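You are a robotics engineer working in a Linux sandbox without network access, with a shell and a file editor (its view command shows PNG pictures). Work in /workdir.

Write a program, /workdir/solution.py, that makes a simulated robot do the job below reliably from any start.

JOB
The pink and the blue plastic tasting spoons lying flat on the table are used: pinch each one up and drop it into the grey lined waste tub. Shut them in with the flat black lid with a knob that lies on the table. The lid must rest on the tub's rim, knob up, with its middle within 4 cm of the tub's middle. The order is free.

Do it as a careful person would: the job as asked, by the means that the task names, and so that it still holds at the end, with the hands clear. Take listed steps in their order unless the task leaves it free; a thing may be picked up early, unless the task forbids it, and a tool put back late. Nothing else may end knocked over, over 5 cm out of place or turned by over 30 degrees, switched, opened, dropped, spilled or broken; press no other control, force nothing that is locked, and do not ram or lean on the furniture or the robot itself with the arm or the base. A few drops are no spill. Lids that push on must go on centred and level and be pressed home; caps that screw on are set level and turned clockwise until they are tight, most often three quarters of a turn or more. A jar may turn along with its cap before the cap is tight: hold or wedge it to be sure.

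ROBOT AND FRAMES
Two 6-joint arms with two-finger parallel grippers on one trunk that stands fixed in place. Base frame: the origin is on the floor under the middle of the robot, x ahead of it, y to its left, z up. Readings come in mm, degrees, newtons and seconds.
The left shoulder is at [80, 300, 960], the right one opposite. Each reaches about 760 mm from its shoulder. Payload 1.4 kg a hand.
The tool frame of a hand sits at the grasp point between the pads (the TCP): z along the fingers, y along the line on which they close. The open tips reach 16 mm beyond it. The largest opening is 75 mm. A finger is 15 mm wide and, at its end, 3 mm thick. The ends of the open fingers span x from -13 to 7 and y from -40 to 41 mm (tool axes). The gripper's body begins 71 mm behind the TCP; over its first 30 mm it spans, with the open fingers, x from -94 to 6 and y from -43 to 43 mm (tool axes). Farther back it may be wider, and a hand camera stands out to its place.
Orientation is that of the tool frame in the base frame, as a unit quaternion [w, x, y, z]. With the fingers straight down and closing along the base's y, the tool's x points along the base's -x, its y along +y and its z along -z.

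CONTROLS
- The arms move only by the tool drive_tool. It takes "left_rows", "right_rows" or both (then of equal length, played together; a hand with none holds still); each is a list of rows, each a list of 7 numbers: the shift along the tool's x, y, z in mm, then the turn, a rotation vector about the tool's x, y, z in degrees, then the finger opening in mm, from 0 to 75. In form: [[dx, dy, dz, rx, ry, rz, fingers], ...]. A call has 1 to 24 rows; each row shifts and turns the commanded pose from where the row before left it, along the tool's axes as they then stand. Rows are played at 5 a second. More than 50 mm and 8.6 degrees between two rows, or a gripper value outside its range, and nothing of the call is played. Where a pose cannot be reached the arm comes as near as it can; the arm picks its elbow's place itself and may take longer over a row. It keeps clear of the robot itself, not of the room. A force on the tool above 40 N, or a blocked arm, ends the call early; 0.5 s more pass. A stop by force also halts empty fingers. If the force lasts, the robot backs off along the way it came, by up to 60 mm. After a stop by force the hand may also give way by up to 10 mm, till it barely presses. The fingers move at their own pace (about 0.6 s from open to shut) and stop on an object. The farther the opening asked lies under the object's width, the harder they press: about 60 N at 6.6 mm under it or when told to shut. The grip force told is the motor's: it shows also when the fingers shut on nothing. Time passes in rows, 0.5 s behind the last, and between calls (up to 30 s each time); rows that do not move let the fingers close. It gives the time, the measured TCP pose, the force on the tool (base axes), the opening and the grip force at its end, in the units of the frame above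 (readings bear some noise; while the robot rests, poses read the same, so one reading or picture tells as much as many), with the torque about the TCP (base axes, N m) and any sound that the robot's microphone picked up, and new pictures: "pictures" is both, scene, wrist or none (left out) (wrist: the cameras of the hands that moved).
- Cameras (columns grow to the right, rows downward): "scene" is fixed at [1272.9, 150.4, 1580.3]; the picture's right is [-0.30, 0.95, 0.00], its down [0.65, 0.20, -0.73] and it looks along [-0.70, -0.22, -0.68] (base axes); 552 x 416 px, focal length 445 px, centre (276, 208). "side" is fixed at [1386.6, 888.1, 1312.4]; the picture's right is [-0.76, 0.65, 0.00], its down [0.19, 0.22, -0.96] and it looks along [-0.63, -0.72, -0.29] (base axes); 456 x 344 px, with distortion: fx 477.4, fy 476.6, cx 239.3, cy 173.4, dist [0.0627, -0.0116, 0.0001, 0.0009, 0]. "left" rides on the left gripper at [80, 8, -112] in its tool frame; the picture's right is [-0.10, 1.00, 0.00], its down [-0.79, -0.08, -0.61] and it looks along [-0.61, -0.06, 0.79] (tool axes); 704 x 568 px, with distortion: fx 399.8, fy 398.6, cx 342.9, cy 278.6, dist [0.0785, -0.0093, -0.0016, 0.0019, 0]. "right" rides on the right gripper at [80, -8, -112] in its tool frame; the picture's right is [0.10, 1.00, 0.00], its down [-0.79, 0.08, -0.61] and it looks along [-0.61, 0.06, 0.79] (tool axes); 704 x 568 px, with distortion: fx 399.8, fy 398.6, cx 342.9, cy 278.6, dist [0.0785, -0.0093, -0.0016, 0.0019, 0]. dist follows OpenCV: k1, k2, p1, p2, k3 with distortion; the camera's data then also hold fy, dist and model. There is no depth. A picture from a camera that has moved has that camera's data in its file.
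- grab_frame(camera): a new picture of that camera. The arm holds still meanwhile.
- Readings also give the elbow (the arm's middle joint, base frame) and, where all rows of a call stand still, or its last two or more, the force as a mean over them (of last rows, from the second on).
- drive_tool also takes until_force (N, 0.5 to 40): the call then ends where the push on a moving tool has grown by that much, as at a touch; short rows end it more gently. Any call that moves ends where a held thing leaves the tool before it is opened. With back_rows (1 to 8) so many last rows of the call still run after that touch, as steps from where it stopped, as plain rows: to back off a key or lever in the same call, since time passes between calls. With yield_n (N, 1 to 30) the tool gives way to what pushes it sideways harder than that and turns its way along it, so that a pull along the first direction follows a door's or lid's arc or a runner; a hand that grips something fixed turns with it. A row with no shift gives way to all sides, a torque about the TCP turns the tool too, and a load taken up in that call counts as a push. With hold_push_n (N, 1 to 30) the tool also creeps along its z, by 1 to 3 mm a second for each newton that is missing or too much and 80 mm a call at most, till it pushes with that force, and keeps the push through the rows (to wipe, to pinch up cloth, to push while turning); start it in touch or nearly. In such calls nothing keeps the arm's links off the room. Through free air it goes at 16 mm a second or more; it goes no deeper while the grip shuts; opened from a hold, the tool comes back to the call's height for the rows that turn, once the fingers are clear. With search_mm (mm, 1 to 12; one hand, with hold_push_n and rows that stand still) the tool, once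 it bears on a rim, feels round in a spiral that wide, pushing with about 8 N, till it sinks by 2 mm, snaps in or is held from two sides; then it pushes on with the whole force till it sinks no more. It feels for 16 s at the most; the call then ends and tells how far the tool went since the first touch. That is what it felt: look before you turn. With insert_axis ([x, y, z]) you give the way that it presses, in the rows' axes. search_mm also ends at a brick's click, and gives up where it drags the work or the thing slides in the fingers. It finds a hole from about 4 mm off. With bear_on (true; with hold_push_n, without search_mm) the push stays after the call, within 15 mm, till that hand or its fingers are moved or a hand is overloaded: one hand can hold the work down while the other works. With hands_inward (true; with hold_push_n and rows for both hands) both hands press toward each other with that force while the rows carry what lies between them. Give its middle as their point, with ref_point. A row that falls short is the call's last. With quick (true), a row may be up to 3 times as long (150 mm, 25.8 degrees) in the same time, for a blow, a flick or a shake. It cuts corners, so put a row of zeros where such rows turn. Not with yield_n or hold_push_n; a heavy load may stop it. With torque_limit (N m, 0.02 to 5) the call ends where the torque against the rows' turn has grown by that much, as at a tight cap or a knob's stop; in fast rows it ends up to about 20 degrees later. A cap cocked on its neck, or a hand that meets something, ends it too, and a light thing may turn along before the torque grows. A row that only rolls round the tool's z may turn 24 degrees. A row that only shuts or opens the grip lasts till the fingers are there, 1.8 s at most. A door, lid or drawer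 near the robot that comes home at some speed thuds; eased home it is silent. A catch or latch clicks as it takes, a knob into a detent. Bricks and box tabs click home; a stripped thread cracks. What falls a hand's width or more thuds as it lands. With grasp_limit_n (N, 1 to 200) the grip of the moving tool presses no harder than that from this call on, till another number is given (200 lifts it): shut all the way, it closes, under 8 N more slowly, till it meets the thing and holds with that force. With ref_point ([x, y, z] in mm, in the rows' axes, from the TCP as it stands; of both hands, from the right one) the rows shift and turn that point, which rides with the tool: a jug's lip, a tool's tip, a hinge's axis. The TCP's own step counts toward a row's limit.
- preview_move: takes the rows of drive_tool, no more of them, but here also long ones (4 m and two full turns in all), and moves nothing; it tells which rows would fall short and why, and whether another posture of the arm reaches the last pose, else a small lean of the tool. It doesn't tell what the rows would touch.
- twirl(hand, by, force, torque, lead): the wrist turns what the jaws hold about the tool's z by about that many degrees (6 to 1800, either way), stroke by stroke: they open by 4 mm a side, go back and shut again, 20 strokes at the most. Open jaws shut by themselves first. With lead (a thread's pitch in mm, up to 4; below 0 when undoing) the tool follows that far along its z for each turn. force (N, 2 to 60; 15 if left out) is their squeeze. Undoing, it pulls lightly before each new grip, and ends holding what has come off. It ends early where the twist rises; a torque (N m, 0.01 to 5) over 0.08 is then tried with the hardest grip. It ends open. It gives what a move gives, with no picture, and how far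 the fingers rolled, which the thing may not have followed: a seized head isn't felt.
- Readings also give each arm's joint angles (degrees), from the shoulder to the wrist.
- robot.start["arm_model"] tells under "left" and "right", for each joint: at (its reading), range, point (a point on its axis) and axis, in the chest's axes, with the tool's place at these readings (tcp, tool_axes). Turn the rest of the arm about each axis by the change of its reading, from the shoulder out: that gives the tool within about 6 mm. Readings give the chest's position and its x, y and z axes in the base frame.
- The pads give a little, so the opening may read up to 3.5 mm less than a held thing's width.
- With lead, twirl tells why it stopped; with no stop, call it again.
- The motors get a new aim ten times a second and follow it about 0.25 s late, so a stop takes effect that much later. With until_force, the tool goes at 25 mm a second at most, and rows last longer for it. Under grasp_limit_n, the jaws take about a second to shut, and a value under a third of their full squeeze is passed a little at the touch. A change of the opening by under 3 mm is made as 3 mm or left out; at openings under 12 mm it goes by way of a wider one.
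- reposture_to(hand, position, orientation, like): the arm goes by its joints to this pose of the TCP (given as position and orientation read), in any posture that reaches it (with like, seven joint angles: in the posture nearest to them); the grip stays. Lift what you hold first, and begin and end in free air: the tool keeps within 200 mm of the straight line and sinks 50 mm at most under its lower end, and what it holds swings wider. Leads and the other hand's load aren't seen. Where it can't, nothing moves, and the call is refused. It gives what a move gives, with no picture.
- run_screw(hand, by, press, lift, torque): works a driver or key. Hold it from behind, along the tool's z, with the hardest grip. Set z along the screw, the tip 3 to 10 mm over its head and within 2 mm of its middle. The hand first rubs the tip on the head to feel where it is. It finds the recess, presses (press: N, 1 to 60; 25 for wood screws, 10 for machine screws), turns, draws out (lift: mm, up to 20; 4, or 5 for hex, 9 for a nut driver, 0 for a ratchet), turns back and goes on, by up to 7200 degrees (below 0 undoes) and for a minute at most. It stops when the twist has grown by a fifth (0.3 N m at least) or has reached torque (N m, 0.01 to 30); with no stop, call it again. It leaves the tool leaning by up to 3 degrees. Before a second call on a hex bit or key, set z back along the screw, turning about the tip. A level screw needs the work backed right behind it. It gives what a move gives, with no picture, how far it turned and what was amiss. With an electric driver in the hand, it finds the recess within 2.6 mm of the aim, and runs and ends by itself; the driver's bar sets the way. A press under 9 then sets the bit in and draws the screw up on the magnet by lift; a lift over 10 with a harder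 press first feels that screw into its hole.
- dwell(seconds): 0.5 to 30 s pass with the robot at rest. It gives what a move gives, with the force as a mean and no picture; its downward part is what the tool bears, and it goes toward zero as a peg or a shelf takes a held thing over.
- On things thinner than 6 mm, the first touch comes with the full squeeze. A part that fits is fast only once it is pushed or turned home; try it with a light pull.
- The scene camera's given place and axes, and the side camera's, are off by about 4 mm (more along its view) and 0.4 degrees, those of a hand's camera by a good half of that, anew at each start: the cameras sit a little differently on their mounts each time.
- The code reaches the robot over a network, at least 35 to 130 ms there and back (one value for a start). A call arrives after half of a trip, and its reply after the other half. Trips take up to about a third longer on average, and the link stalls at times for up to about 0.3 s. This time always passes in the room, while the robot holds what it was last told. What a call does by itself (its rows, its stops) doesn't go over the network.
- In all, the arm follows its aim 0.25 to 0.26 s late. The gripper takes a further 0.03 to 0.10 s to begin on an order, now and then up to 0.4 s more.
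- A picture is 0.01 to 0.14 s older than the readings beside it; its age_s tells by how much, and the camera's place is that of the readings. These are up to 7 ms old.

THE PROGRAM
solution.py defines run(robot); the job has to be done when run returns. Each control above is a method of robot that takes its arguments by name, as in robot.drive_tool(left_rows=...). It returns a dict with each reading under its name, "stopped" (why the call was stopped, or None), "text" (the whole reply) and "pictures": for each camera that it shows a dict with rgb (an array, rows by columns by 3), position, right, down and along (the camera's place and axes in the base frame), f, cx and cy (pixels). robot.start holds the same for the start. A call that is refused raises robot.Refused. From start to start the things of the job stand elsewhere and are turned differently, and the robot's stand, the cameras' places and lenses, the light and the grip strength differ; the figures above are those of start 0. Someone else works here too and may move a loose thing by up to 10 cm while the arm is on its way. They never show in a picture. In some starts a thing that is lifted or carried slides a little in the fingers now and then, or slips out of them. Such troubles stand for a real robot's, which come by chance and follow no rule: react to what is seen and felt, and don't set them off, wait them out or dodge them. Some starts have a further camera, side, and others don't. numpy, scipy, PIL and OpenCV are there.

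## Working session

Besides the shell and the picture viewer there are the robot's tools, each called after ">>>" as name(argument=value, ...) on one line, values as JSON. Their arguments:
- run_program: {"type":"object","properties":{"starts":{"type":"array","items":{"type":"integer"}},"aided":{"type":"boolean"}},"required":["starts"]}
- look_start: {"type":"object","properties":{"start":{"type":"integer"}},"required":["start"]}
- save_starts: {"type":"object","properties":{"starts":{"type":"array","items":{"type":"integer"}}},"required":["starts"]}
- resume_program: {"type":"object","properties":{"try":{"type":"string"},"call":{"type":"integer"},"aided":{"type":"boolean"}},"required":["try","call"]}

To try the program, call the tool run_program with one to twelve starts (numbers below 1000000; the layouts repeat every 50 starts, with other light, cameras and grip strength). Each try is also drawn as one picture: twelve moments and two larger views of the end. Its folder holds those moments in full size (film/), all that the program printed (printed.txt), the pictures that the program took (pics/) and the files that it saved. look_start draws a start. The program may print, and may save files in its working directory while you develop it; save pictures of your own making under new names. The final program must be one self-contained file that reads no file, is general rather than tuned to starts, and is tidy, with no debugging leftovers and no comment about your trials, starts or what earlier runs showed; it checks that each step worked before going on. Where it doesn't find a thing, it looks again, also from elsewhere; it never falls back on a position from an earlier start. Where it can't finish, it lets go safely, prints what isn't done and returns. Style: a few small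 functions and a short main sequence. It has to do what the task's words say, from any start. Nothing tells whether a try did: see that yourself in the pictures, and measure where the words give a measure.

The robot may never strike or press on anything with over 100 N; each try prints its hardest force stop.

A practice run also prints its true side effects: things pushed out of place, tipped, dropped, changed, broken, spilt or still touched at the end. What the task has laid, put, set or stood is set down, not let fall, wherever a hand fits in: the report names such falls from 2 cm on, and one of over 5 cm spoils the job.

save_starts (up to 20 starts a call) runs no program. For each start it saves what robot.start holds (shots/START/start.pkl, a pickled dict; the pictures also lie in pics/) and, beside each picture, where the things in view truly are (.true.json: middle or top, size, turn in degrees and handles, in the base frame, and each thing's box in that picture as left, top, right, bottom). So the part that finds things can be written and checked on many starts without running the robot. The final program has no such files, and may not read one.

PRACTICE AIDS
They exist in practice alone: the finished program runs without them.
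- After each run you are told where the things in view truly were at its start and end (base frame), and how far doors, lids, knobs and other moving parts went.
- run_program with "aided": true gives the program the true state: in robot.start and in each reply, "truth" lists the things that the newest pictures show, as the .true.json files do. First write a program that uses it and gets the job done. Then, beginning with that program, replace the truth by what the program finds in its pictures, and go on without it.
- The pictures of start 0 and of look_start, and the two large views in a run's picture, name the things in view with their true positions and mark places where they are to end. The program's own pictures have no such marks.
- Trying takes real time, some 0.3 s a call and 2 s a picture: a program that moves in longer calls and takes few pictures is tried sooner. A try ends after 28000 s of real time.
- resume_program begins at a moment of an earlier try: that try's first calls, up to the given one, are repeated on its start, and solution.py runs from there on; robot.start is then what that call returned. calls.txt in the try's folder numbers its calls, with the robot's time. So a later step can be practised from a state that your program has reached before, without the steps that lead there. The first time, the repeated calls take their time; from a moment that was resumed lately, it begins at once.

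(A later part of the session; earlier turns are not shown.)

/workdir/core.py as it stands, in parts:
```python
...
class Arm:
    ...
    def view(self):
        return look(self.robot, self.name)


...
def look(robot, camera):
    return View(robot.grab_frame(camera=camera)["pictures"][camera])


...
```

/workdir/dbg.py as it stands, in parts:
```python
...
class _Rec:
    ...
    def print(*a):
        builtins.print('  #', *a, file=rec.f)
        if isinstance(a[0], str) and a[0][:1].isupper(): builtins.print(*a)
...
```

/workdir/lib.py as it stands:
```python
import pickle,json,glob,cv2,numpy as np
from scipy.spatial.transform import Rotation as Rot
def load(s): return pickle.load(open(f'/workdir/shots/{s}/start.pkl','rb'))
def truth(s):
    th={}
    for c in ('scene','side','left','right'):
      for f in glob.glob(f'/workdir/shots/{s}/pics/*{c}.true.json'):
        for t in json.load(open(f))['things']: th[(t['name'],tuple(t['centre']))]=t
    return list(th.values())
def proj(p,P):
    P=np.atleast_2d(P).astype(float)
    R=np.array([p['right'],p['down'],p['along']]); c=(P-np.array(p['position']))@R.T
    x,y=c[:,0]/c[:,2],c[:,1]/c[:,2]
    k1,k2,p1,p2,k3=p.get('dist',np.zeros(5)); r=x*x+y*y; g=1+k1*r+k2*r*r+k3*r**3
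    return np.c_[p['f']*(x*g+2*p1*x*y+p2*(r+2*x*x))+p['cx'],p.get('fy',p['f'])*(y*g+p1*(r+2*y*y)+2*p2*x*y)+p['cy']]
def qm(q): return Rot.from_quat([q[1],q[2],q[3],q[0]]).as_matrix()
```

```bash
cd /workdir; mkdir -p src; cat > src/1_head.py <<'E'
"""Drop the pink and the blue spoon into the waste tub and set the lid on it.

Lengths are in mm and angles in degrees. A place (of a thing) or a pose (of a hand) is
(x, y, z, yaw, bank, lean): turned about z, then about its own x, then about its own -y.
A hand with all three angles at zero points straight down and closes along the base's y.
"""
import cv2
import numpy as np
from scipy import ndimage
from scipy.optimize import least_squares
from scipy.spatial import cKDTree
from scipy.spatial.transform import Rotation


class Trouble(Exception):
    """A step did not work."""


# ---------------------------------------------------------------- geometry

def turn(axes, angles):
    return Rotation.from_euler(axes, angles, degrees=True).as_matrix()


def grid(*axes):
    return np.stack(np.meshgrid(*axes, indexing="ij"), -1).reshape(-1, len(axes)).astype(float)


def wrap(angle, period=360):
    return (angle + period / 2) % period - period / 2


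def ring(a, b, z, squareness=2.0, count=32):
    """Points round an ellipse, or with more squareness round a rounded rectangle."""
    angle = np.linspace(0, 2 * np.pi, count, endpoint=False)
    rays = np.c_[np.cos(angle), np.sin(angle)]
    return np.c_[rays / np.linalg.norm(rays, squareness, axis=1, keepdims=True) * [a, b], np.full(count, z)]


def axes_of(place):
    return turn("ZXY", place[..., 3:] * [1, 1, -1])


def placed(points, place):
    """A thing's own points in the base frame, for one place or many."""
    return np.asarray(points) @ np.swapaxes(axes_of(place), -1, -2) + place[..., None, :3]


def tool_axes(pose):
    return axes_of(pose) * [-1, 1, -1]


def as_pose(position, axes):
    angles = Rotation.from_matrix(axes * [-1, 1, -1]).as_euler("ZXY", degrees=True)
    return np.concatenate([position, angles * [1, 1, -1]], -1)


def shifted(pose, tool=(0, 0, 0), up=0):
    moved = np.array(pose, float)
    moved[..., :3] += tool_axes(moved) @ np.asarray(tool, float)
    moved[..., 2] += up
    return moved


def apart(a, b):
    return np.linalg.norm(a[..., :2] - b[..., :2], axis=-1)


# ---------------------------------------------------------------- shapes

TABLE = 750.0
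RIM = 107.0
TUB = np.vstack([ring(107, 62, 0, 4.6), ring(122, 78, 50, 4.6), ring(127, 83, 103, 4.6)])
CUP = np.vstack([ring(25, 25, 0, count=12), ring(34, 34, 71, count=12)])
SLAB = grid([-96, 96], [-144, 144], [1, 18])
KNOB = np.vstack([ring(17, 31, 19, 8), ring(17, 31, 44, 8), ring(13, 27, 49, 8)]) + [-14, 10, 0]
SPOON = np.vstack([ring(17, 12.5, 5) + [37, 0, 0], ring(9, 7, 1) + [37, 0, 0], grid([-54], [-4.5, 4.5], [0.5, 3])])

SIDES = {"left": 1, "right": -1}
UPPER_ARM, FOREARM, WRIST_LINK, ELBOW_KINK = 264.0, 252.3, 74.0, 13.76
JOINT_MIN = np.array([-110, -60, 24, -84, -84, -114])
JOINT_MAX = np.array([110, 114, 170, 84, 84, 114])
SHOULDER_PLATE = grid([110, 135, 160], np.arange(-430, 431, 10), [800, 830, 860])
TRAVEL_HEIGHT = 935

# In the tool's axes; the balls (x, y, z, radius) fill the hand, camera first.
WRIST = np.array([-44.1, 0, -166.3])
TIP = np.array([3.0, 0, 16])
HAND_BALLS = np.vstack([
    [[86, 0, -120, 20], [50, 0, -118, 10], [15, 0, -116, 10], [-44, 0, -115, 32], [-44, 0, -170, 45]],
    grid([-8, -44, -80], [-32, 0, 32], [-72], [18]), grid([-8], [-28, 28], [-40], [15]), grid([-3], [-23, 23], [-15], [9])])


E
cat > src/3_see.py <<'E'
# ---------------------------------------------------------------- seeing

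DIRECTIONS = ring(1, 1, 0, count=36)[:, :2].T


def blur(image, sigma):
    return cv2.GaussianBlur(image, (0, 0), sigma)


def sample(image, pixels, outside=0.0):
    """The image's values at pixels of shape (rows, columns, 2)."""
    return cv2.remap(image, pixels.astype(np.float32), None, cv2.INTER_LINEAR, borderValue=(outside,) * 4)


class View:
    """A picture with its camera's data; colours are scaled so that the table reads 1."""

    def __init__(self, robot, camera):
        picture = robot.grab_frame(camera=camera)["pictures"][camera]
        self.eye = np.array(picture["position"], float)
        self.axes = np.array([picture["right"], picture["down"], picture["along"]], float)
        self.focal = np.array([picture["f"], picture.get("fy", picture["f"])])
        self.centre = np.array([picture["cx"], picture["cy"]]) - 0.5
        self.lens = np.array(picture.get("dist", np.zeros(5)), float)
        rgb = picture["rgb"].astype(np.float32)
        table = sample(rgb, self.project(grid(range(100, 900, 8), range(-600, 600, 8), [TABLE])[None]), np.nan)[0]
        low, high = np.nanpercentile(table[:, 1], [60, 85])
        self.rgb = rgb / np.median(table[(table[:, 1] >= low) & (table[:, 1] <= high)], 0)
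        self.open = np.ones(rgb.shape[:2], np.float32)

    def project(self, points):
        local = (points - self.eye) @ self.axes.T
        x, y = np.moveaxis(local[..., :2] / np.maximum(local[..., 2:], 1), -1, 0).clip(-2, 2)
        k1, k2, p1, p2, _ = self.lens
        r = x * x + y * y
        gain = 1 + k1 * r + k2 * r * r + 2 * p1 * y + 2 * p2 * x
        return np.stack([x * gain + p2 * r, y * gain + p1 * r], -1) * self.focal + self.centre

    def silhouette(self, points):
        hull = cv2.convexHull(self.project(points).round().astype(np.int32))
        return cv2.fillConvexPoly(np.zeros_like(self.open), hull, 1)

    def ignore(self, points):
        """Leave out what the convex body round these points hides."""
        self.open *= 1 - cv2.dilate(self.silhouette(points), np.ones((9, 9)))

    def ignore_hand(self, arm):
        finger = np.vstack([grid([-8, 8], [0, 4], [18]), grid([-50, 8], [0, 28], [-56])]) + [0, arm.width / 2, 0]
        body = np.vstack([grid([-94, 8], [-65, 65], [-54, -85]), grid([-130, -10], [-45, 45], [-270])])
        for part in (finger, finger * [1, -1, 1], body):
            self.ignore(placed(part * [-1, 1, -1], arm.pose))

    def slopes(self, image, sigma):
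        """The image's gradient, scaled so that a step of 1 reads about 1."""
        field = np.dstack(np.gradient(image)[::-1]) * self.open[..., None]
        return blur(field, sigma) * 2.5 * float(np.hypot(sigma, 1))

    def edge_fit(self, slopes, corners, count=8, either_way=False):
        """Mean fall of an image across the outline of each convex body in corners (bodies, points, 3)."""
        local = (corners - self.eye) @ self.axes.T
        flat = local[..., :2] / np.maximum(local[..., 2:], 1)
        hull = np.take_along_axis(corners, np.argmax(flat @ DIRECTIONS, 1)[..., None], 1)
        outline = self.project(np.linspace(hull, np.roll(hull, -1, 1), count, False, axis=2)).reshape(len(hull), -1, 2)
        steps = np.roll(outline, -1, 1) - outline
        across = sample(slopes, outline + steps / 2)
        fall = across[..., 1] * steps[..., 0] - across[..., 0] * steps[..., 1]
        return (abs(fall) if either_way else fall).sum(1) / np.linalg.norm(steps, axis=2).sum(1)


def search(score, places, spread, sigma):
    """The best-scoring place and its score, by random steps that shrink along with the blur."""
    random = np.random.default_rng(0)
    for scale in np.geomspace(1, 0.06, 10):
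        scores = np.concatenate([score(part, max(0.8, sigma * scale)) for part in np.array_split(places, len(places) // 2000 + 1)])
        best = places[np.argsort(-scores)[:int(30 * scale) + 4]]
        places = np.vstack([best, random.choice(best, 700) + random.normal(size=(700, 6)) * spread * scale])
    return best[0], scores.max()


def find_tub(view):
    """The liner is more violet than table and floor; cream and glints say nothing."""
    r, g, b = np.moveaxis(blur(view.rgb, 0.7), -1, 0)
    violet = np.clip((b - g - 0.1 * (r - g)) / (g + 0.15) / 0.05, 0, 1) - 0.5
    violet *= 1 - np.clip(np.maximum((g - b - 0.02) / 0.03, (g - 1.1) / 0.1), 0, 1)
    places = grid(range(280, 780, 30), range(-300, 330, 30), [TABLE], range(0, 180, 20), [0], [0])
    return search(lambda p, sigma: view.edge_fit(view.slopes(violet, max(sigma, 2)), placed(TUB, p), 3), places, [15, 15, 0, 10, 0, 0], 7)


def lid_score(view):
    """Rates bodies (slab, knob): the slab is darker than what lies round it, and the knob has edges."""
    dark = np.clip((0.8 - view.rgb[..., 1]) / 0.65, 0, 1)
    shade = np.log(view.rgb[..., 1] + 0.1)

    def score(places, sigma):
        slab = view.edge_fit(view.slopes(dark, sigma), placed(SLAB, places), 12)
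        knob = view.edge_fit(view.slopes(shade, sigma / 2), placed(KNOB[::2], places), 2, True)
        return slab * (1 + np.minimum(knob, 1))
    return score


def find_lid(view):
    places = grid(range(300, 920, 25), range(-520, 300, 25), [TABLE], range(0, 360, 15), [0], [0])
    return search(lid_score(view), places, [12, 12, 0, 6, 0, 0], 5)


E
cat > t14.py <<'E'
from lib import *
exec(open('src/1_head.py').read()+open('src/3_see.py').read())
import time
np.set_printoptions(precision=1,suppress=True,linewidth=230)
class Rb:
    def __init__(s,d): s.start=d
    def grab_frame(s,camera): return s.start
if __name__=='__main__':
  E=[];t0=time.time();ims=[]
  for s in range(30):
    T=truth(s);v=View(Rb(load(s)),'scene')
    tub,a=find_tub(v);lid,b=find_lid(v)
    t=[t for t in T if 'tub' in t['name']][0];l=[t for t in T if 'lid' in t['name']][0]
    et=(tub[:3]-t['centre']+turn('Z',t['yaw'])@[5,0,0])[:2];el=lid[:2]-l['centre'][:2]
    E.append([*(et-el),wrap(tub[3]-t['yaw'],180),10*a,*el,wrap(lid[3]-l['yaw']),10*b])
    if s in (0,4,2,25,18,9):
        r,g,b=np.moveaxis(cv2.medianBlur(v.rgb,5),-1,0);ims.append(np.clip(np.dstack([g*160,g*160,60+(r-b)*2000]),0,255).astype(np.uint8)[:300])
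  E=np.array(E);print(E.T,E.std(0),(time.time()-t0)/30)
  cv2.imwrite('v/a.png',np.vstack([np.hstack(ims[:3]),np.hstack(ims[3:])]))
E
python3 t14.py
```

```text
[[   1.8   -2.6    3.1    6.9    6.8   -3.     3.8    1.3    3.8    2.3    0.    -3.1    4.6    5.2   -0.2    5.9    2.5   -6.3    0.2    1.1    1.8    3.9   -5.3    3.8   -1.4    2.6   -2.3   10.8    4.1    5.3]
 [  -5.3   -1.3   -0.7    3.2    2.2   -2.5   -4.5   -4.2   -5.1   -2.6    1.2   -1.6   -0.5    1.9    1.    -5.    -1.1    1.    -9.4    1.4    5.9   -3.1   -0.9   -4.6    1.7   -1.8    3.5   -3.8   -2.4   -1. ]
 [  -1.7    0.    -0.2   -4.1   -3.4   -0.6    2.4   -0.1    0.8    0.9   -1.5   -0.2   -1.9   -1.1   -1.     0.8    0.3    0.2   -0.3   -1.3    0.4   -2.1   -0.7   -1.8    0.1   -2.5   -2.8   -0.4   -1.4   -1.8]
 [   6.7    6.1    7.4    5.3    5.8    6.1    6.2    6.3    6.1    5.9    6.1    5.8    6.1    6.1    5.9    6.7    6.     5.3    7.2    7.7    6.5    6.3    5.7    6.7    6.2    4.9    5.2    6.8    7.     7.2]
 [  11.5   12.7   -3.6  -12.1   -1.5    2.5   -0.4   16.6    3.8  -10.9   -2.5   15.     0.5   -2.6   -0.5    1.2   -4.2   -9.4   17.4   11.3    1.8   -9.3   11.2   -5.3   -5.9    0.1   -1.3    4.2    4.2    5.4]
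 [  12.4  -10.7    1.3    0.3   -7.3    8.3    1.7   10.4   -3.1   -8.3   -7.2    3.1    7.6  -11.7  -11.3    4.6    7.2   -4.9   -3.5    7.1   -5.4    6.5   -6.5    2.8    4.5   -1.8   -6.7    2.1    3.3    6. ]
 [  -1.   178.9   -0.1   -1.2   -0.6    0.     0.  -179.2   -0.3    0.3   -0.1    0.8    0.9    0.5    0.4   -0.     0.4    0.2    0.7   -1.4   -0.7   -0.5    0.6   -0.1    0.3    0.7    0.6   -0.5    1.7   -0.5]
 [   6.6    7.4    8.8    7.2    6.7    5.8    6.4    7.     8.5   10.8   10.3    8.3    8.2    9.2    8.    11.7    7.1   12.7    6.     6.9    8.3    7.4    6.3    7.2    8.     8.9   10.9    6.7    7.6   10.9]] [ 3.8  3.2  1.4  0.7  8.   6.8 46.2  1.8] 1.811021343866984
```

View /workdir/v/a.png

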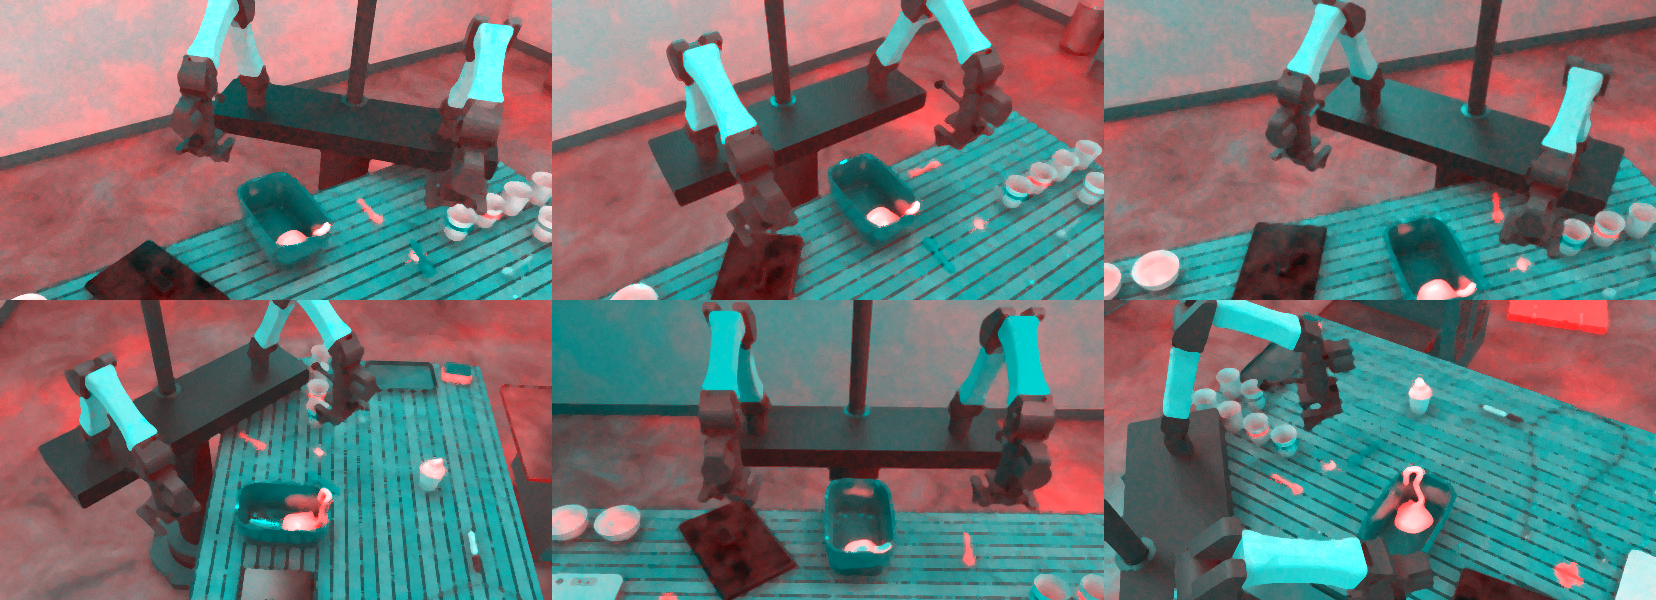

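```bash
cd /workdir && ls && ls src runs && cat core.py
```

```text
core.py
dbg.py
kin.py
lib.py
lst.py
main1.py
main2.py
main3.py
mont.py
pics
pics.py
runs
shots
solution.py
src
start0
t1.py
t10.py
t11.py
t12.py
t13.py
t14.py
t2.py
t3.py
t4.py
t5.py
t6.py
t7.py
t8.py
t9.py
v
vis.py
runs:
003_start0
004_start0
004_start10
005_start0
005_start1
005_start21
005_start9
006_start4
007_start21

src:
1_head.py
3_see.py
import cv2
import numpy as np
from scipy import ndimage
from scipy.optimize import minimize
from scipy.spatial import cKDTree
from scipy.spatial.transform import Rotation

# Things, in mm. A thing's place is (x, y, z of its foot, yaw).
TABLE = 750.0
TUB_RINGS = [(107, 62, 0), (122, 78, 50), (127, 83, 103)]
TUB_HEIGHT = 106
LID_HALF = np.array([97.0, 145.0])
LID_HEIGHT = 18
KNOB = np.array([-14.0, 10.0, 34.0])
KNOB_HALF = np.array([13.0, 27.0, 15.0])

# Arms. A hand's pose is (x, y, z, yaw, bank, lean).
SIDES = {"left": 1, "right": -1}
UPPER_ARM, FOREARM, WRIST_LINK, ELBOW_KINK = 264.0, 252.3, 74.0, 13.76
WRIST = np.array([-44.1, 0, -166.3])
TIP = np.array([3.0, 0, 16])
JOINT_MIN = np.array([-110, -60, 24, -84, -84, -114])
JOINT_MAX = np.array([110, 114, 170, 84, 84, 114])
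HAND_BALLS = np.array(
    [[86, 0, -120, 22], [50, 0, -118, 10], [15, 0, -116, 10], [-44, 0, -115, 32], [-44, 0, -170, 45]]
    + [[x, y, -72, 18] for x in (-8, -44, -80) for y in (-32, 0, 32)]
    + [[-8, y, -40, 15] for y in (-28, 28)] + [[-3, y, -15, 9] for y in (-23, 23)], float)


class Trouble(Exception):
    pass


# ---------------------------------------------------------------- geometry

def turn(axes, angles):
    return Rotation.from_euler(axes, angles, degrees=True).as_matrix()


def grid(*axes):
    return np.stack(np.meshgrid(*axes, indexing="ij"), -1).reshape(-1, len(axes)).astype(float)


def wrap(angle, period=360):
    return (angle + period / 2) % period - period / 2


def placed(points, place):
    place = np.asarray(place, float)
    return np.asarray(points) @ np.swapaxes(turn("Z", place[..., 3]), -1, -2) + place[..., None, :3]


def ring(a, b, z):
    t = np.linspace(0, 2 * np.pi, 64, endpoint=False)
    ray = np.c_[np.cos(t), np.sin(t)]
    return np.c_[ray / np.linalg.norm(ray, 4.6, axis=1, keepdims=True) * [a, b], np.full(len(t), z)]


TUB_WALL = np.vstack([ring(*r) for r in TUB_RINGS])


def tool_axes(pose):
    return turn("ZXY", pose[..., 3:] * [1, 1, -1] + [0, 0, 180])


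def as_pose(position, axes):
    angles = Rotation.from_matrix(axes).as_euler("ZXY", degrees=True)
    return np.concatenate([position, wrap((angles - [0, 0, 180]) * [1, 1, -1])], -1)


def shifted(pose, tool=(0, 0, 0), up=0):
    moved = np.array(pose, float)
    moved[..., :3] += tool_axes(moved) @ np.asarray(tool, float) + [0, 0, up]
    return moved


# ---------------------------------------------------------------- arms

class Arm:
    def __init__(self, robot, name):
        self.robot, self.name, self.reply, self.opening = robot, name, robot.start, 75
        self.base = np.array([60.0, 300 * SIDES[name], 960])

    def joints(self, poses):
        axes = tool_axes(poses)
        wrist = poses[:, :3] + axes @ WRIST - self.base
        swing = np.degrees(np.arctan2(wrist[:, 1], wrist[:, 0]))
        pitch, side, roll = Rotation.from_matrix(turn("Z", -swing) @ axes).as_euler("YXZ", degrees=True).T
        out = np.hypot(wrist[:, 0], wrist[:, 1]) - 20
        span = wrist[:, 2] + 1j * out - WRIST_LINK * np.exp(1j * np.radians(pitch))
        bend = np.arccos(np.clip((abs(span) ** 2 - UPPER_ARM ** 2 - FOREARM ** 2) / (2 * UPPER_ARM * FOREARM), -1, 1))
        shoulder = np.angle(span / (UPPER_ARM + FOREARM * np.exp(1j * bend)), deg=True)
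        elbow = np.degrees(bend) + ELBOW_KINK
        return np.c_[swing, shoulder, elbow, pitch % 360 - shoulder - elbow, side, roll]

    def slack(self, poses):
        joints = self.joints(poses)
        return np.minimum(joints - JOINT_MIN, JOINT_MAX - joints).min(1)

    def within_reach(self, poses):
        swing, shoulder, elbow, wrist, side, roll = np.clip(self.joints(poses), JOINT_MIN, JOINT_MAX).T
        slopes = np.c_[shoulder, shoulder + elbow - ELBOW_KINK, shoulder + elbow + wrist]
        span = np.exp(1j * np.radians(slopes)) @ [UPPER_ARM, FOREARM, WRIST_LINK]
        flat = (span.imag + 20) * np.exp(1j * np.radians(swing))
        axes = turn("Z", swing) @ turn("YXZ", np.c_[slopes[:, 2], side, roll])
        return as_pose(self.base + np.c_[flat.real, flat.imag, span.real] - axes @ WRIST, axes)

    @property
    def pose(self):
        axes = Rotation.from_quat(np.roll(self.reply[self.name + "_orientation"], -1)).as_matrix()
        return as_pose(self.reply[self.name + "_position"], axes)

    @property
    def width(self):
        return self.reply[self.name + "_gripper_width"]

    def drive(self, rows, **options):
        rows = [[*map(float, row), self.opening] for row in rows]
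        self.reply = self.robot.drive_tool(**{self.name + "_rows": rows}, **options)

    def grip(self, opening):
        self.opening = opening
        self.drive(np.zeros((3, 6)))

    def head_for(self, goal, step=30, start=None):
        start = self.pose if start is None else start
        count = int(max(np.linalg.norm((goal - start)[:3]), 6 * np.linalg.norm((goal - start)[3:])) / step) + 3
        eased = np.sin(np.linspace(0, np.pi / 2, count + 1)[1:, None]) ** 2
        path = np.vstack([start, self.within_reach(start + eased * (goal - start))])
        axes = Rotation.from_matrix(tool_axes(path))
        back = axes[:-1].inv()
        rows = np.c_[back.apply(np.diff(path[:, :3], axis=0)), (back * axes[1:]).as_rotvec(degrees=True)]
        parts = np.maximum(np.linalg.norm(rows[:, :3], axis=1) / 48, np.linalg.norm(rows[:, 3:], axis=1) / 8)
        parts = parts.astype(int) + 1
        self.drive(np.repeat(rows / parts[:, None], parts, 0)[:24])

    def move(self, goal, step=30, near=8):
        goal = np.asarray(goal, float)
        aim = self.within_reach(goal[None])[0]
        miss, stalls = np.inf, 0
        while stalls < 2:
            before, miss = miss, np.abs(np.r_[(aim - self.pose)[:3], 1.5 * wrap((aim - self.pose)[3:])]).max()
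            if miss < near:
                return
            stalls += miss > before - 3
            self.head_for(goal, step)
        if miss > 20:
            raise Trouble(f"the {self.name} arm did not get to its goal")

    def touch_down(self, drop):
        self.head_for(shifted(self.pose, up=-drop), 6)
        for _ in range(8):
            height = self.pose[2]
            self.head_for(shifted(self.pose, up=-5), 3)
            if height - self.pose[2] < 1.5:
                return

    def rise(self, height=930):
        if self.pose[2] < height - 15:
            self.move(shifted(self.pose, up=height - self.pose[2]), near=15)

    def go_over(self, goal, height=930):
        self.rise(height)
        self.move(shifted(goal, up=max(0, height - goal[2])), near=12)

    def park(self):
        side = SIDES[self.name]
        self.go_over(np.array([310, 560 * side, 960, 45 * side, 0, 10.0]))

    def view(self):
        return look(self.robot, self.name)


# ---------------------------------------------------------------- seeing

class View:
    def __init__(self, picture):
        self.eye = np.array(picture["position"], float)
        self.axes = np.array([picture["right"], picture["down"], picture["along"]], float)
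        self.focal = np.array([picture["f"], picture.get("fy", picture["f"])])
        self.centre = np.array([picture["cx"], picture["cy"]]) - 0.5
        self.dist = np.array(picture.get("dist", np.zeros(5)), float)
        rgb = picture["rgb"].astype(np.float32)
        table = grid(np.arange(100, 900, 8), np.arange(-600, 600, 8), [TABLE])
        seen = np.stack([self.sample(rgb[..., c], table) for c in range(3)], -1)
        seen = seen[np.isfinite(seen[:, 1])]
        lo, hi = np.percentile(seen[:, 1], [60, 85])
        self.rgb = rgb / np.median(seen[(seen[:, 1] >= lo) & (seen[:, 1] <= hi)], 0)

    def project(self, points):
        local = (points - self.eye) @ self.axes.T
        x, y = np.moveaxis(local[..., :2] / np.maximum(local[..., 2:], 1), -1, 0).clip(-2, 2)
        k1, k2, p1, p2, _ = self.dist
        r = x * x + y * y
        gain = 1 + k1 * r + k2 * r * r + 2 * p1 * y + 2 * p2 * x
        return np.stack([x * gain + p2 * r, y * gain + p1 * r], -1) * self.focal + self.centre

    def sample(self, image, points):
        pixels = np.moveaxis(self.project(points), -1, 0)[::-1]
        return ndimage.map_coordinates(image, pixels, order=1, cval=np.nan)

    def on_level(self, pixels, height):
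        flat = cv2.undistortPoints(((pixels - self.centre) / self.focal)[:, None], np.eye(3), self.dist)[:, 0]
        rays = np.c_[flat, np.ones(len(flat))] @ self.axes
        return self.eye + rays * (height - self.eye[2]) / np.minimum(rays[:, 2:], -1e-3)


def look(robot, camera):
    return View(robot.grab_frame(camera=camera)["pictures"][camera])


def blur(image, sigma):
    return cv2.GaussianBlur(image, (0, 0), sigma)


def spoon_from(points):
    """Place of the spoon that best explains these points of a 1.5 mm raster, and how well (0 to 1)."""
    mean = points.mean(0)
    axis = np.linalg.svd(points - mean, full_matrices=False)[2][0]
    along = (points - mean) @ axis
    if along.max() > -along.min():
        axis, along = -axis, -along
    length = np.clip(np.ptp(along), 96, 122)
    middle = (along.max() + along.min()) / 2
    x, y = (along - middle) * 108 / length, (points - mean) @ [-axis[1], axis[0], 0]
    bowl = np.hypot((x - 37) / 18, y / 13.5) < 1
    handle = (abs(y) < 5.5) & (abs(x) < 55) & ~bowl
    filled = min(1, bowl.sum() * 2.25 / 550, handle.sum() * 2.25 / 400)
    return np.r_[mean + middle * axis, np.degrees(np.arctan2(axis[1], axis[0]))], filled * np.mean(bowl | handle)


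def find_spoons(view, colour):
    r, g, b = np.moveaxis(blur(view.rgb, 0.6), -1, 0)
    tint = np.minimum(r - g, 6 * (b - g) + 0.1) if colour == "pink" else np.minimum(b - r, 3 * (b - g))
    xs, ys = np.arange(100, 850, 1.5), np.arange(-500, 600, 1.5)
    table = grid(xs, ys, [TABLE + 3])
    mask = view.sample(tint / (np.maximum(r, b) + 0.3), table) > (0.14 if colour == "pink" else 0.18)
    labels, count = ndimage.label(ndimage.binary_dilation(mask.reshape(len(xs), len(ys)), iterations=3))
    points, labels = table[mask], labels.ravel()[mask]
    found = [spoon_from(points[labels == k]) for k in range(1, count + 1) if (labels == k).sum() > 50]
    return sorted(found, key=lambda f: -f[1])


# ---------------------------------------------------------------- planning

def obstacles(tub, clutter):
    wall = np.vstack([ring(*np.add(TUB_RINGS[0], t * np.subtract((130, 84, 112), TUB_RINGS[0]))) for t in np.linspace(0, 1, 10)])
    plate = grid([110, 135, 160], np.arange(-430, 431, 10), [800, 830, 860])
    return cKDTree(np.vstack([placed(wall, tub), plate, clutter]))


def clearance(poses, tree, balls=HAND_BALLS):
    centres = poses[:, None, :3] + balls[:, :3] @ np.swapaxes(tool_axes(poses), 1, 2)
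    return (tree.query(centres, distance_upper_bound=120)[0] - balls[:, 3]).min(1)


def camera_height(poses):
    return shifted(poses, HAND_BALLS[0, :3])[:, 2] - HAND_BALLS[0, 3]


def lack(value, wanted):
    return np.maximum(0, 1 - value / wanted) ** 2


def plan_pinch(arm, spoon, tree, yaw_now=None):
    along, flip, skew, bank, lean = grid([-40, -25, -10, 4], [0, 180], np.arange(-30, 31, 10), np.arange(-24, 25, 4), np.arange(-20, 51, 5)).T
    tips = placed(np.c_[along, 0 * along, 0 * along - 3], spoon)
    poses = shifted(np.c_[tips, wrap(spoon[3] + flip + skew), bank, lean], -TIP)
    cost = ((along - 4) / 35) ** 2 + (skew / 15) ** 2 + (bank / 7) ** 2 + ((lean - 5) / 35) ** 2
    if yaw_now is not None:
        cost += abs(poses[:, 3] - yaw_now) / 60
    slack, free, low = arm.slack(poses), clearance(poses, tree), camera_height(poses) - TABLE
    cost += 6 * lack(slack, 22) + 20 * lack(free, 45) + 10 * lack(low, 35)
    cost += 20 * lack(clearance(shifted(poses, up=50), tree), 35)
    cost[(slack < 0) | (free < 0) | (low < 5)] = np.inf
    return poses[np.argmin(cost)], cost.min()


def plan_drop(arm, tub, tree, spoon_in_hand):
    along, height, yaw, lean = grid(np.arange(-40, 41, 20), np.arange(50, 151, 10), np.arange(-150, 151, 10), np.arange(0, 61, 5)).T
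    middles = placed(np.c_[along, 0 * along, height], tub)
    poses = shifted(np.c_[middles, yaw, 0 * yaw, lean], -spoon_in_hand.mean(0))
    spoon = np.c_[spoon_in_hand, np.full(len(spoon_in_hand), 8)]
    at_rim = poses.copy()
    at_rim[:, 2] = TABLE + TUB_HEIGHT
    slack = np.minimum(arm.slack(poses), arm.slack(shifted(at_rim, up=50)))
    cost = height / 50 + (lean / 50) ** 2 + 4 * lack(slack, 15) + 20 * lack(clearance(poses, tree), 45) + 10 * lack(clearance(at_rim, tree, spoon), 60)
    cost[slack < 0] = np.inf
    return poses[np.argmin(cost)], cost.min()


def knob_grips(lids, quarter, lean):
    spots = placed([[-12, 5, 33]], lids)[:, 0]
    return shifted(np.c_[spots, wrap(lids[:, 3] + 90 * quarter), 0 * lean, lean], (0, 0, -6))


def plan_lid(arm, lid, tub):
    quarter, lean, swivel = grid(range(4), np.arange(0, 53, 4), np.arange(-180, 181, 5)).T
    swivel += wrap(tub[3] + 90 - lid[3], 5)
    askew = abs(wrap(lid[3] + swivel - tub[3] - 90, 180))
    starts = np.tile(lid, (len(lean), 1))
    ends = np.c_[np.tile(tub[:3] + [0, 0, TUB_HEIGHT], (len(lean), 1)), lid[3] + swivel]
    picks, puts = knob_grips(starts, quarter, lean), knob_grips(ends, quarter, lean)
    puts[:, 3] = picks[:, 3] + swivel
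    way = np.linspace(picks, puts, 4)[1:]
    way[..., 2] = puts[:, 2] + 50
    slack = np.min([arm.slack(p) for p in (picks, shifted(picks, up=40), puts, *way)], 0)
    cost = askew / 10 + 3 * (askew > 1) + (lean / 36) ** 4 + (quarter % 2 == 0) + abs(swivel) / 180 + 3 * lack(slack, 15)
    cost[slack < 0] = np.inf
    best = np.argmin(cost)
    return cost[best], picks[best], puts[best]
```

```bash
cd /workdir && cat src/1_head.py src/3_see.py
```

```text
"""Drop the pink and the blue spoon into the waste tub and set the lid on it.

Lengths are in mm and angles in degrees. A place (of a thing) or a pose (of a hand) is
(x, y, z, yaw, bank, lean): turned about z, then about its own x, then about its own -y.
A hand with all three angles at zero points straight down and closes along the base's y.
"""
import cv2
import numpy as np
from scipy import ndimage
from scipy.optimize import least_squares
from scipy.spatial import cKDTree
from scipy.spatial.transform import Rotation


class Trouble(Exception):
    """A step did not work."""


# ---------------------------------------------------------------- geometry

def turn(axes, angles):
    return Rotation.from_euler(axes, angles, degrees=True).as_matrix()


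def grid(*axes):
    return np.stack(np.meshgrid(*axes, indexing="ij"), -1).reshape(-1, len(axes)).astype(float)


def wrap(angle, period=360):
    return (angle + period / 2) % period - period / 2


def ring(a, b, z, squareness=2.0, count=32):
    """Points round an ellipse, or with more squareness round a rounded rectangle."""
    angle = np.linspace(0, 2 * np.pi, count, endpoint=False)
    rays = np.c_[np.cos(angle), np.sin(angle)]
    return np.c_[rays / np.linalg.norm(rays, squareness, axis=1, keepdims=True) * [a, b], np.full(count, z)]


def axes_of(place):
    return turn("ZXY", place[..., 3:] * [1, 1, -1])


def placed(points, place):
    """A thing's own points in the base frame, for one place or many."""
    return np.asarray(points) @ np.swapaxes(axes_of(place), -1, -2) + place[..., None, :3]


def tool_axes(pose):
    return axes_of(pose) * [-1, 1, -1]


def as_pose(position, axes):
    angles = Rotation.from_matrix(axes * [-1, 1, -1]).as_euler("ZXY", degrees=True)
    return np.concatenate([position, angles * [1, 1, -1]], -1)


def shifted(pose, tool=(0, 0, 0), up=0):
    moved = np.array(pose, float)
    moved[..., :3] += tool_axes(moved) @ np.asarray(tool, float)
    moved[..., 2] += up
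    return moved


def apart(a, b):
    return np.linalg.norm(a[..., :2] - b[..., :2], axis=-1)


# ---------------------------------------------------------------- shapes

TABLE = 750.0
RIM = 107.0
TUB = np.vstack([ring(107, 62, 0, 4.6), ring(122, 78, 50, 4.6), ring(127, 83, 103, 4.6)])
CUP = np.vstack([ring(25, 25, 0, count=12), ring(34, 34, 71, count=12)])
SLAB = grid([-96, 96], [-144, 144], [1, 18])
KNOB = np.vstack([ring(17, 31, 19, 8), ring(17, 31, 44, 8), ring(13, 27, 49, 8)]) + [-14, 10, 0]
SPOON = np.vstack([ring(17, 12.5, 5) + [37, 0, 0], ring(9, 7, 1) + [37, 0, 0], grid([-54], [-4.5, 4.5], [0.5, 3])])

SIDES = {"left": 1, "right": -1}
UPPER_ARM, FOREARM, WRIST_LINK, ELBOW_KINK = 264.0, 252.3, 74.0, 13.76
JOINT_MIN = np.array([-110, -60, 24, -84, -84, -114])
JOINT_MAX = np.array([110, 114, 170, 84, 84, 114])
SHOULDER_PLATE = grid([110, 135, 160], np.arange(-430, 431, 10), [800, 830, 860])
TRAVEL_HEIGHT = 935

# In the tool's axes; the balls (x, y, z, radius) fill the hand, camera first.
WRIST = np.array([-44.1, 0, -166.3])
TIP = np.array([3.0, 0, 16])
HAND_BALLS = np.vstack([
    [[86, 0, -120, 20], [50, 0, -118, 10], [15, 0, -116, 10], [-44, 0, -115, 32], [-44, 0, -170, 45]],
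    grid([-8, -44, -80], [-32, 0, 32], [-72], [18]), grid([-8], [-28, 28], [-40], [15]), grid([-3], [-23, 23], [-15], [9])])


# ---------------------------------------------------------------- seeing

DIRECTIONS = ring(1, 1, 0, count=36)[:, :2].T


def blur(image, sigma):
    return cv2.GaussianBlur(image, (0, 0), sigma)


def sample(image, pixels, outside=0.0):
    """The image's values at pixels of shape (rows, columns, 2)."""
    return cv2.remap(image, pixels.astype(np.float32), None, cv2.INTER_LINEAR, borderValue=(outside,) * 4)


class View:
    """A picture with its camera's data; colours are scaled so that the table reads 1."""

    def __init__(self, robot, camera):
        picture = robot.grab_frame(camera=camera)["pictures"][camera]
        self.eye = np.array(picture["position"], float)
        self.axes = np.array([picture["right"], picture["down"], picture["along"]], float)
        self.focal = np.array([picture["f"], picture.get("fy", picture["f"])])
        self.centre = np.array([picture["cx"], picture["cy"]]) - 0.5
        self.lens = np.array(picture.get("dist", np.zeros(5)), float)
        rgb = picture["rgb"].astype(np.float32)
        table = sample(rgb, self.project(grid(range(100, 900, 8), range(-600, 600, 8), [TABLE])[None]), np.nan)[0]
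        low, high = np.nanpercentile(table[:, 1], [60, 85])
        self.rgb = rgb / np.median(table[(table[:, 1] >= low) & (table[:, 1] <= high)], 0)
        self.open = np.ones(rgb.shape[:2], np.float32)

    def project(self, points):
        local = (points - self.eye) @ self.axes.T
        x, y = np.moveaxis(local[..., :2] / np.maximum(local[..., 2:], 1), -1, 0).clip(-2, 2)
        k1, k2, p1, p2, _ = self.lens
        r = x * x + y * y
        gain = 1 + k1 * r + k2 * r * r + 2 * p1 * y + 2 * p2 * x
        return np.stack([x * gain + p2 * r, y * gain + p1 * r], -1) * self.focal + self.centre

    def silhouette(self, points):
        hull = cv2.convexHull(self.project(points).round().astype(np.int32))
        return cv2.fillConvexPoly(np.zeros_like(self.open), hull, 1)

    def ignore(self, points):
        """Leave out what the convex body round these points hides."""
        self.open *= 1 - cv2.dilate(self.silhouette(points), np.ones((9, 9)))

    def ignore_hand(self, arm):
        finger = np.vstack([grid([-8, 8], [0, 4], [18]), grid([-50, 8], [0, 28], [-56])]) + [0, arm.width / 2, 0]
        body = np.vstack([grid([-94, 8], [-65, 65], [-54, -85]), grid([-130, -10], [-45, 45], [-270])])
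        for part in (finger, finger * [1, -1, 1], body):
            self.ignore(placed(part * [-1, 1, -1], arm.pose))

    def slopes(self, image, sigma):
        """The image's gradient, scaled so that a step of 1 reads about 1."""
        field = np.dstack(np.gradient(image)[::-1]) * self.open[..., None]
        return blur(field, sigma) * 2.5 * float(np.hypot(sigma, 1))

    def edge_fit(self, slopes, corners, count=8, either_way=False):
        """Mean fall of an image across the outline of each convex body in corners (bodies, points, 3)."""
        local = (corners - self.eye) @ self.axes.T
        flat = local[..., :2] / np.maximum(local[..., 2:], 1)
        hull = np.take_along_axis(corners, np.argmax(flat @ DIRECTIONS, 1)[..., None], 1)
        outline = self.project(np.linspace(hull, np.roll(hull, -1, 1), count, False, axis=2)).reshape(len(hull), -1, 2)
        steps = np.roll(outline, -1, 1) - outline
        across = sample(slopes, outline + steps / 2)
        fall = across[..., 1] * steps[..., 0] - across[..., 0] * steps[..., 1]
        return (abs(fall) if either_way else fall).sum(1) / np.linalg.norm(steps, axis=2).sum(1)


def search(score, places, spread, sigma):
    """The best-scoring place and its score, by random steps that shrink along with the blur."""
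    random = np.random.default_rng(0)
    for scale in np.geomspace(1, 0.06, 10):
        scores = np.concatenate([score(part, max(0.8, sigma * scale)) for part in np.array_split(places, len(places) // 2000 + 1)])
        best = places[np.argsort(-scores)[:int(30 * scale) + 4]]
        places = np.vstack([best, random.choice(best, 700) + random.normal(size=(700, 6)) * spread * scale])
    return best[0], scores.max()


def find_tub(view):
    """The liner is more violet than table and floor; cream and glints say nothing."""
    r, g, b = np.moveaxis(blur(view.rgb, 0.7), -1, 0)
    violet = np.clip((b - g - 0.1 * (r - g)) / (g + 0.15) / 0.05, 0, 1) - 0.5
    violet *= 1 - np.clip(np.maximum((g - b - 0.02) / 0.03, (g - 1.1) / 0.1), 0, 1)
    places = grid(range(280, 780, 30), range(-300, 330, 30), [TABLE], range(0, 180, 20), [0], [0])
    return search(lambda p, sigma: view.edge_fit(view.slopes(violet, max(sigma, 2)), placed(TUB, p), 3), places, [15, 15, 0, 10, 0, 0], 7)


def lid_score(view):
    """Rates bodies (slab, knob): the slab is darker than what lies round it, and the knob has edges."""
    dark = np.clip((0.8 - view.rgb[..., 1]) / 0.65, 0, 1)
    shade = np.log(view.rgb[..., 1] + 0.1)

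    def score(places, sigma):
        slab = view.edge_fit(view.slopes(dark, sigma), placed(SLAB, places), 12)
        knob = view.edge_fit(view.slopes(shade, sigma / 2), placed(KNOB[::2], places), 2, True)
        return slab * (1 + np.minimum(knob, 1))
    return score


def find_lid(view):
    places = grid(range(300, 920, 25), range(-520, 300, 25), [TABLE], range(0, 360, 15), [0], [0])
    return search(lid_score(view), places, [12, 12, 0, 6, 0, 0], 5)
```

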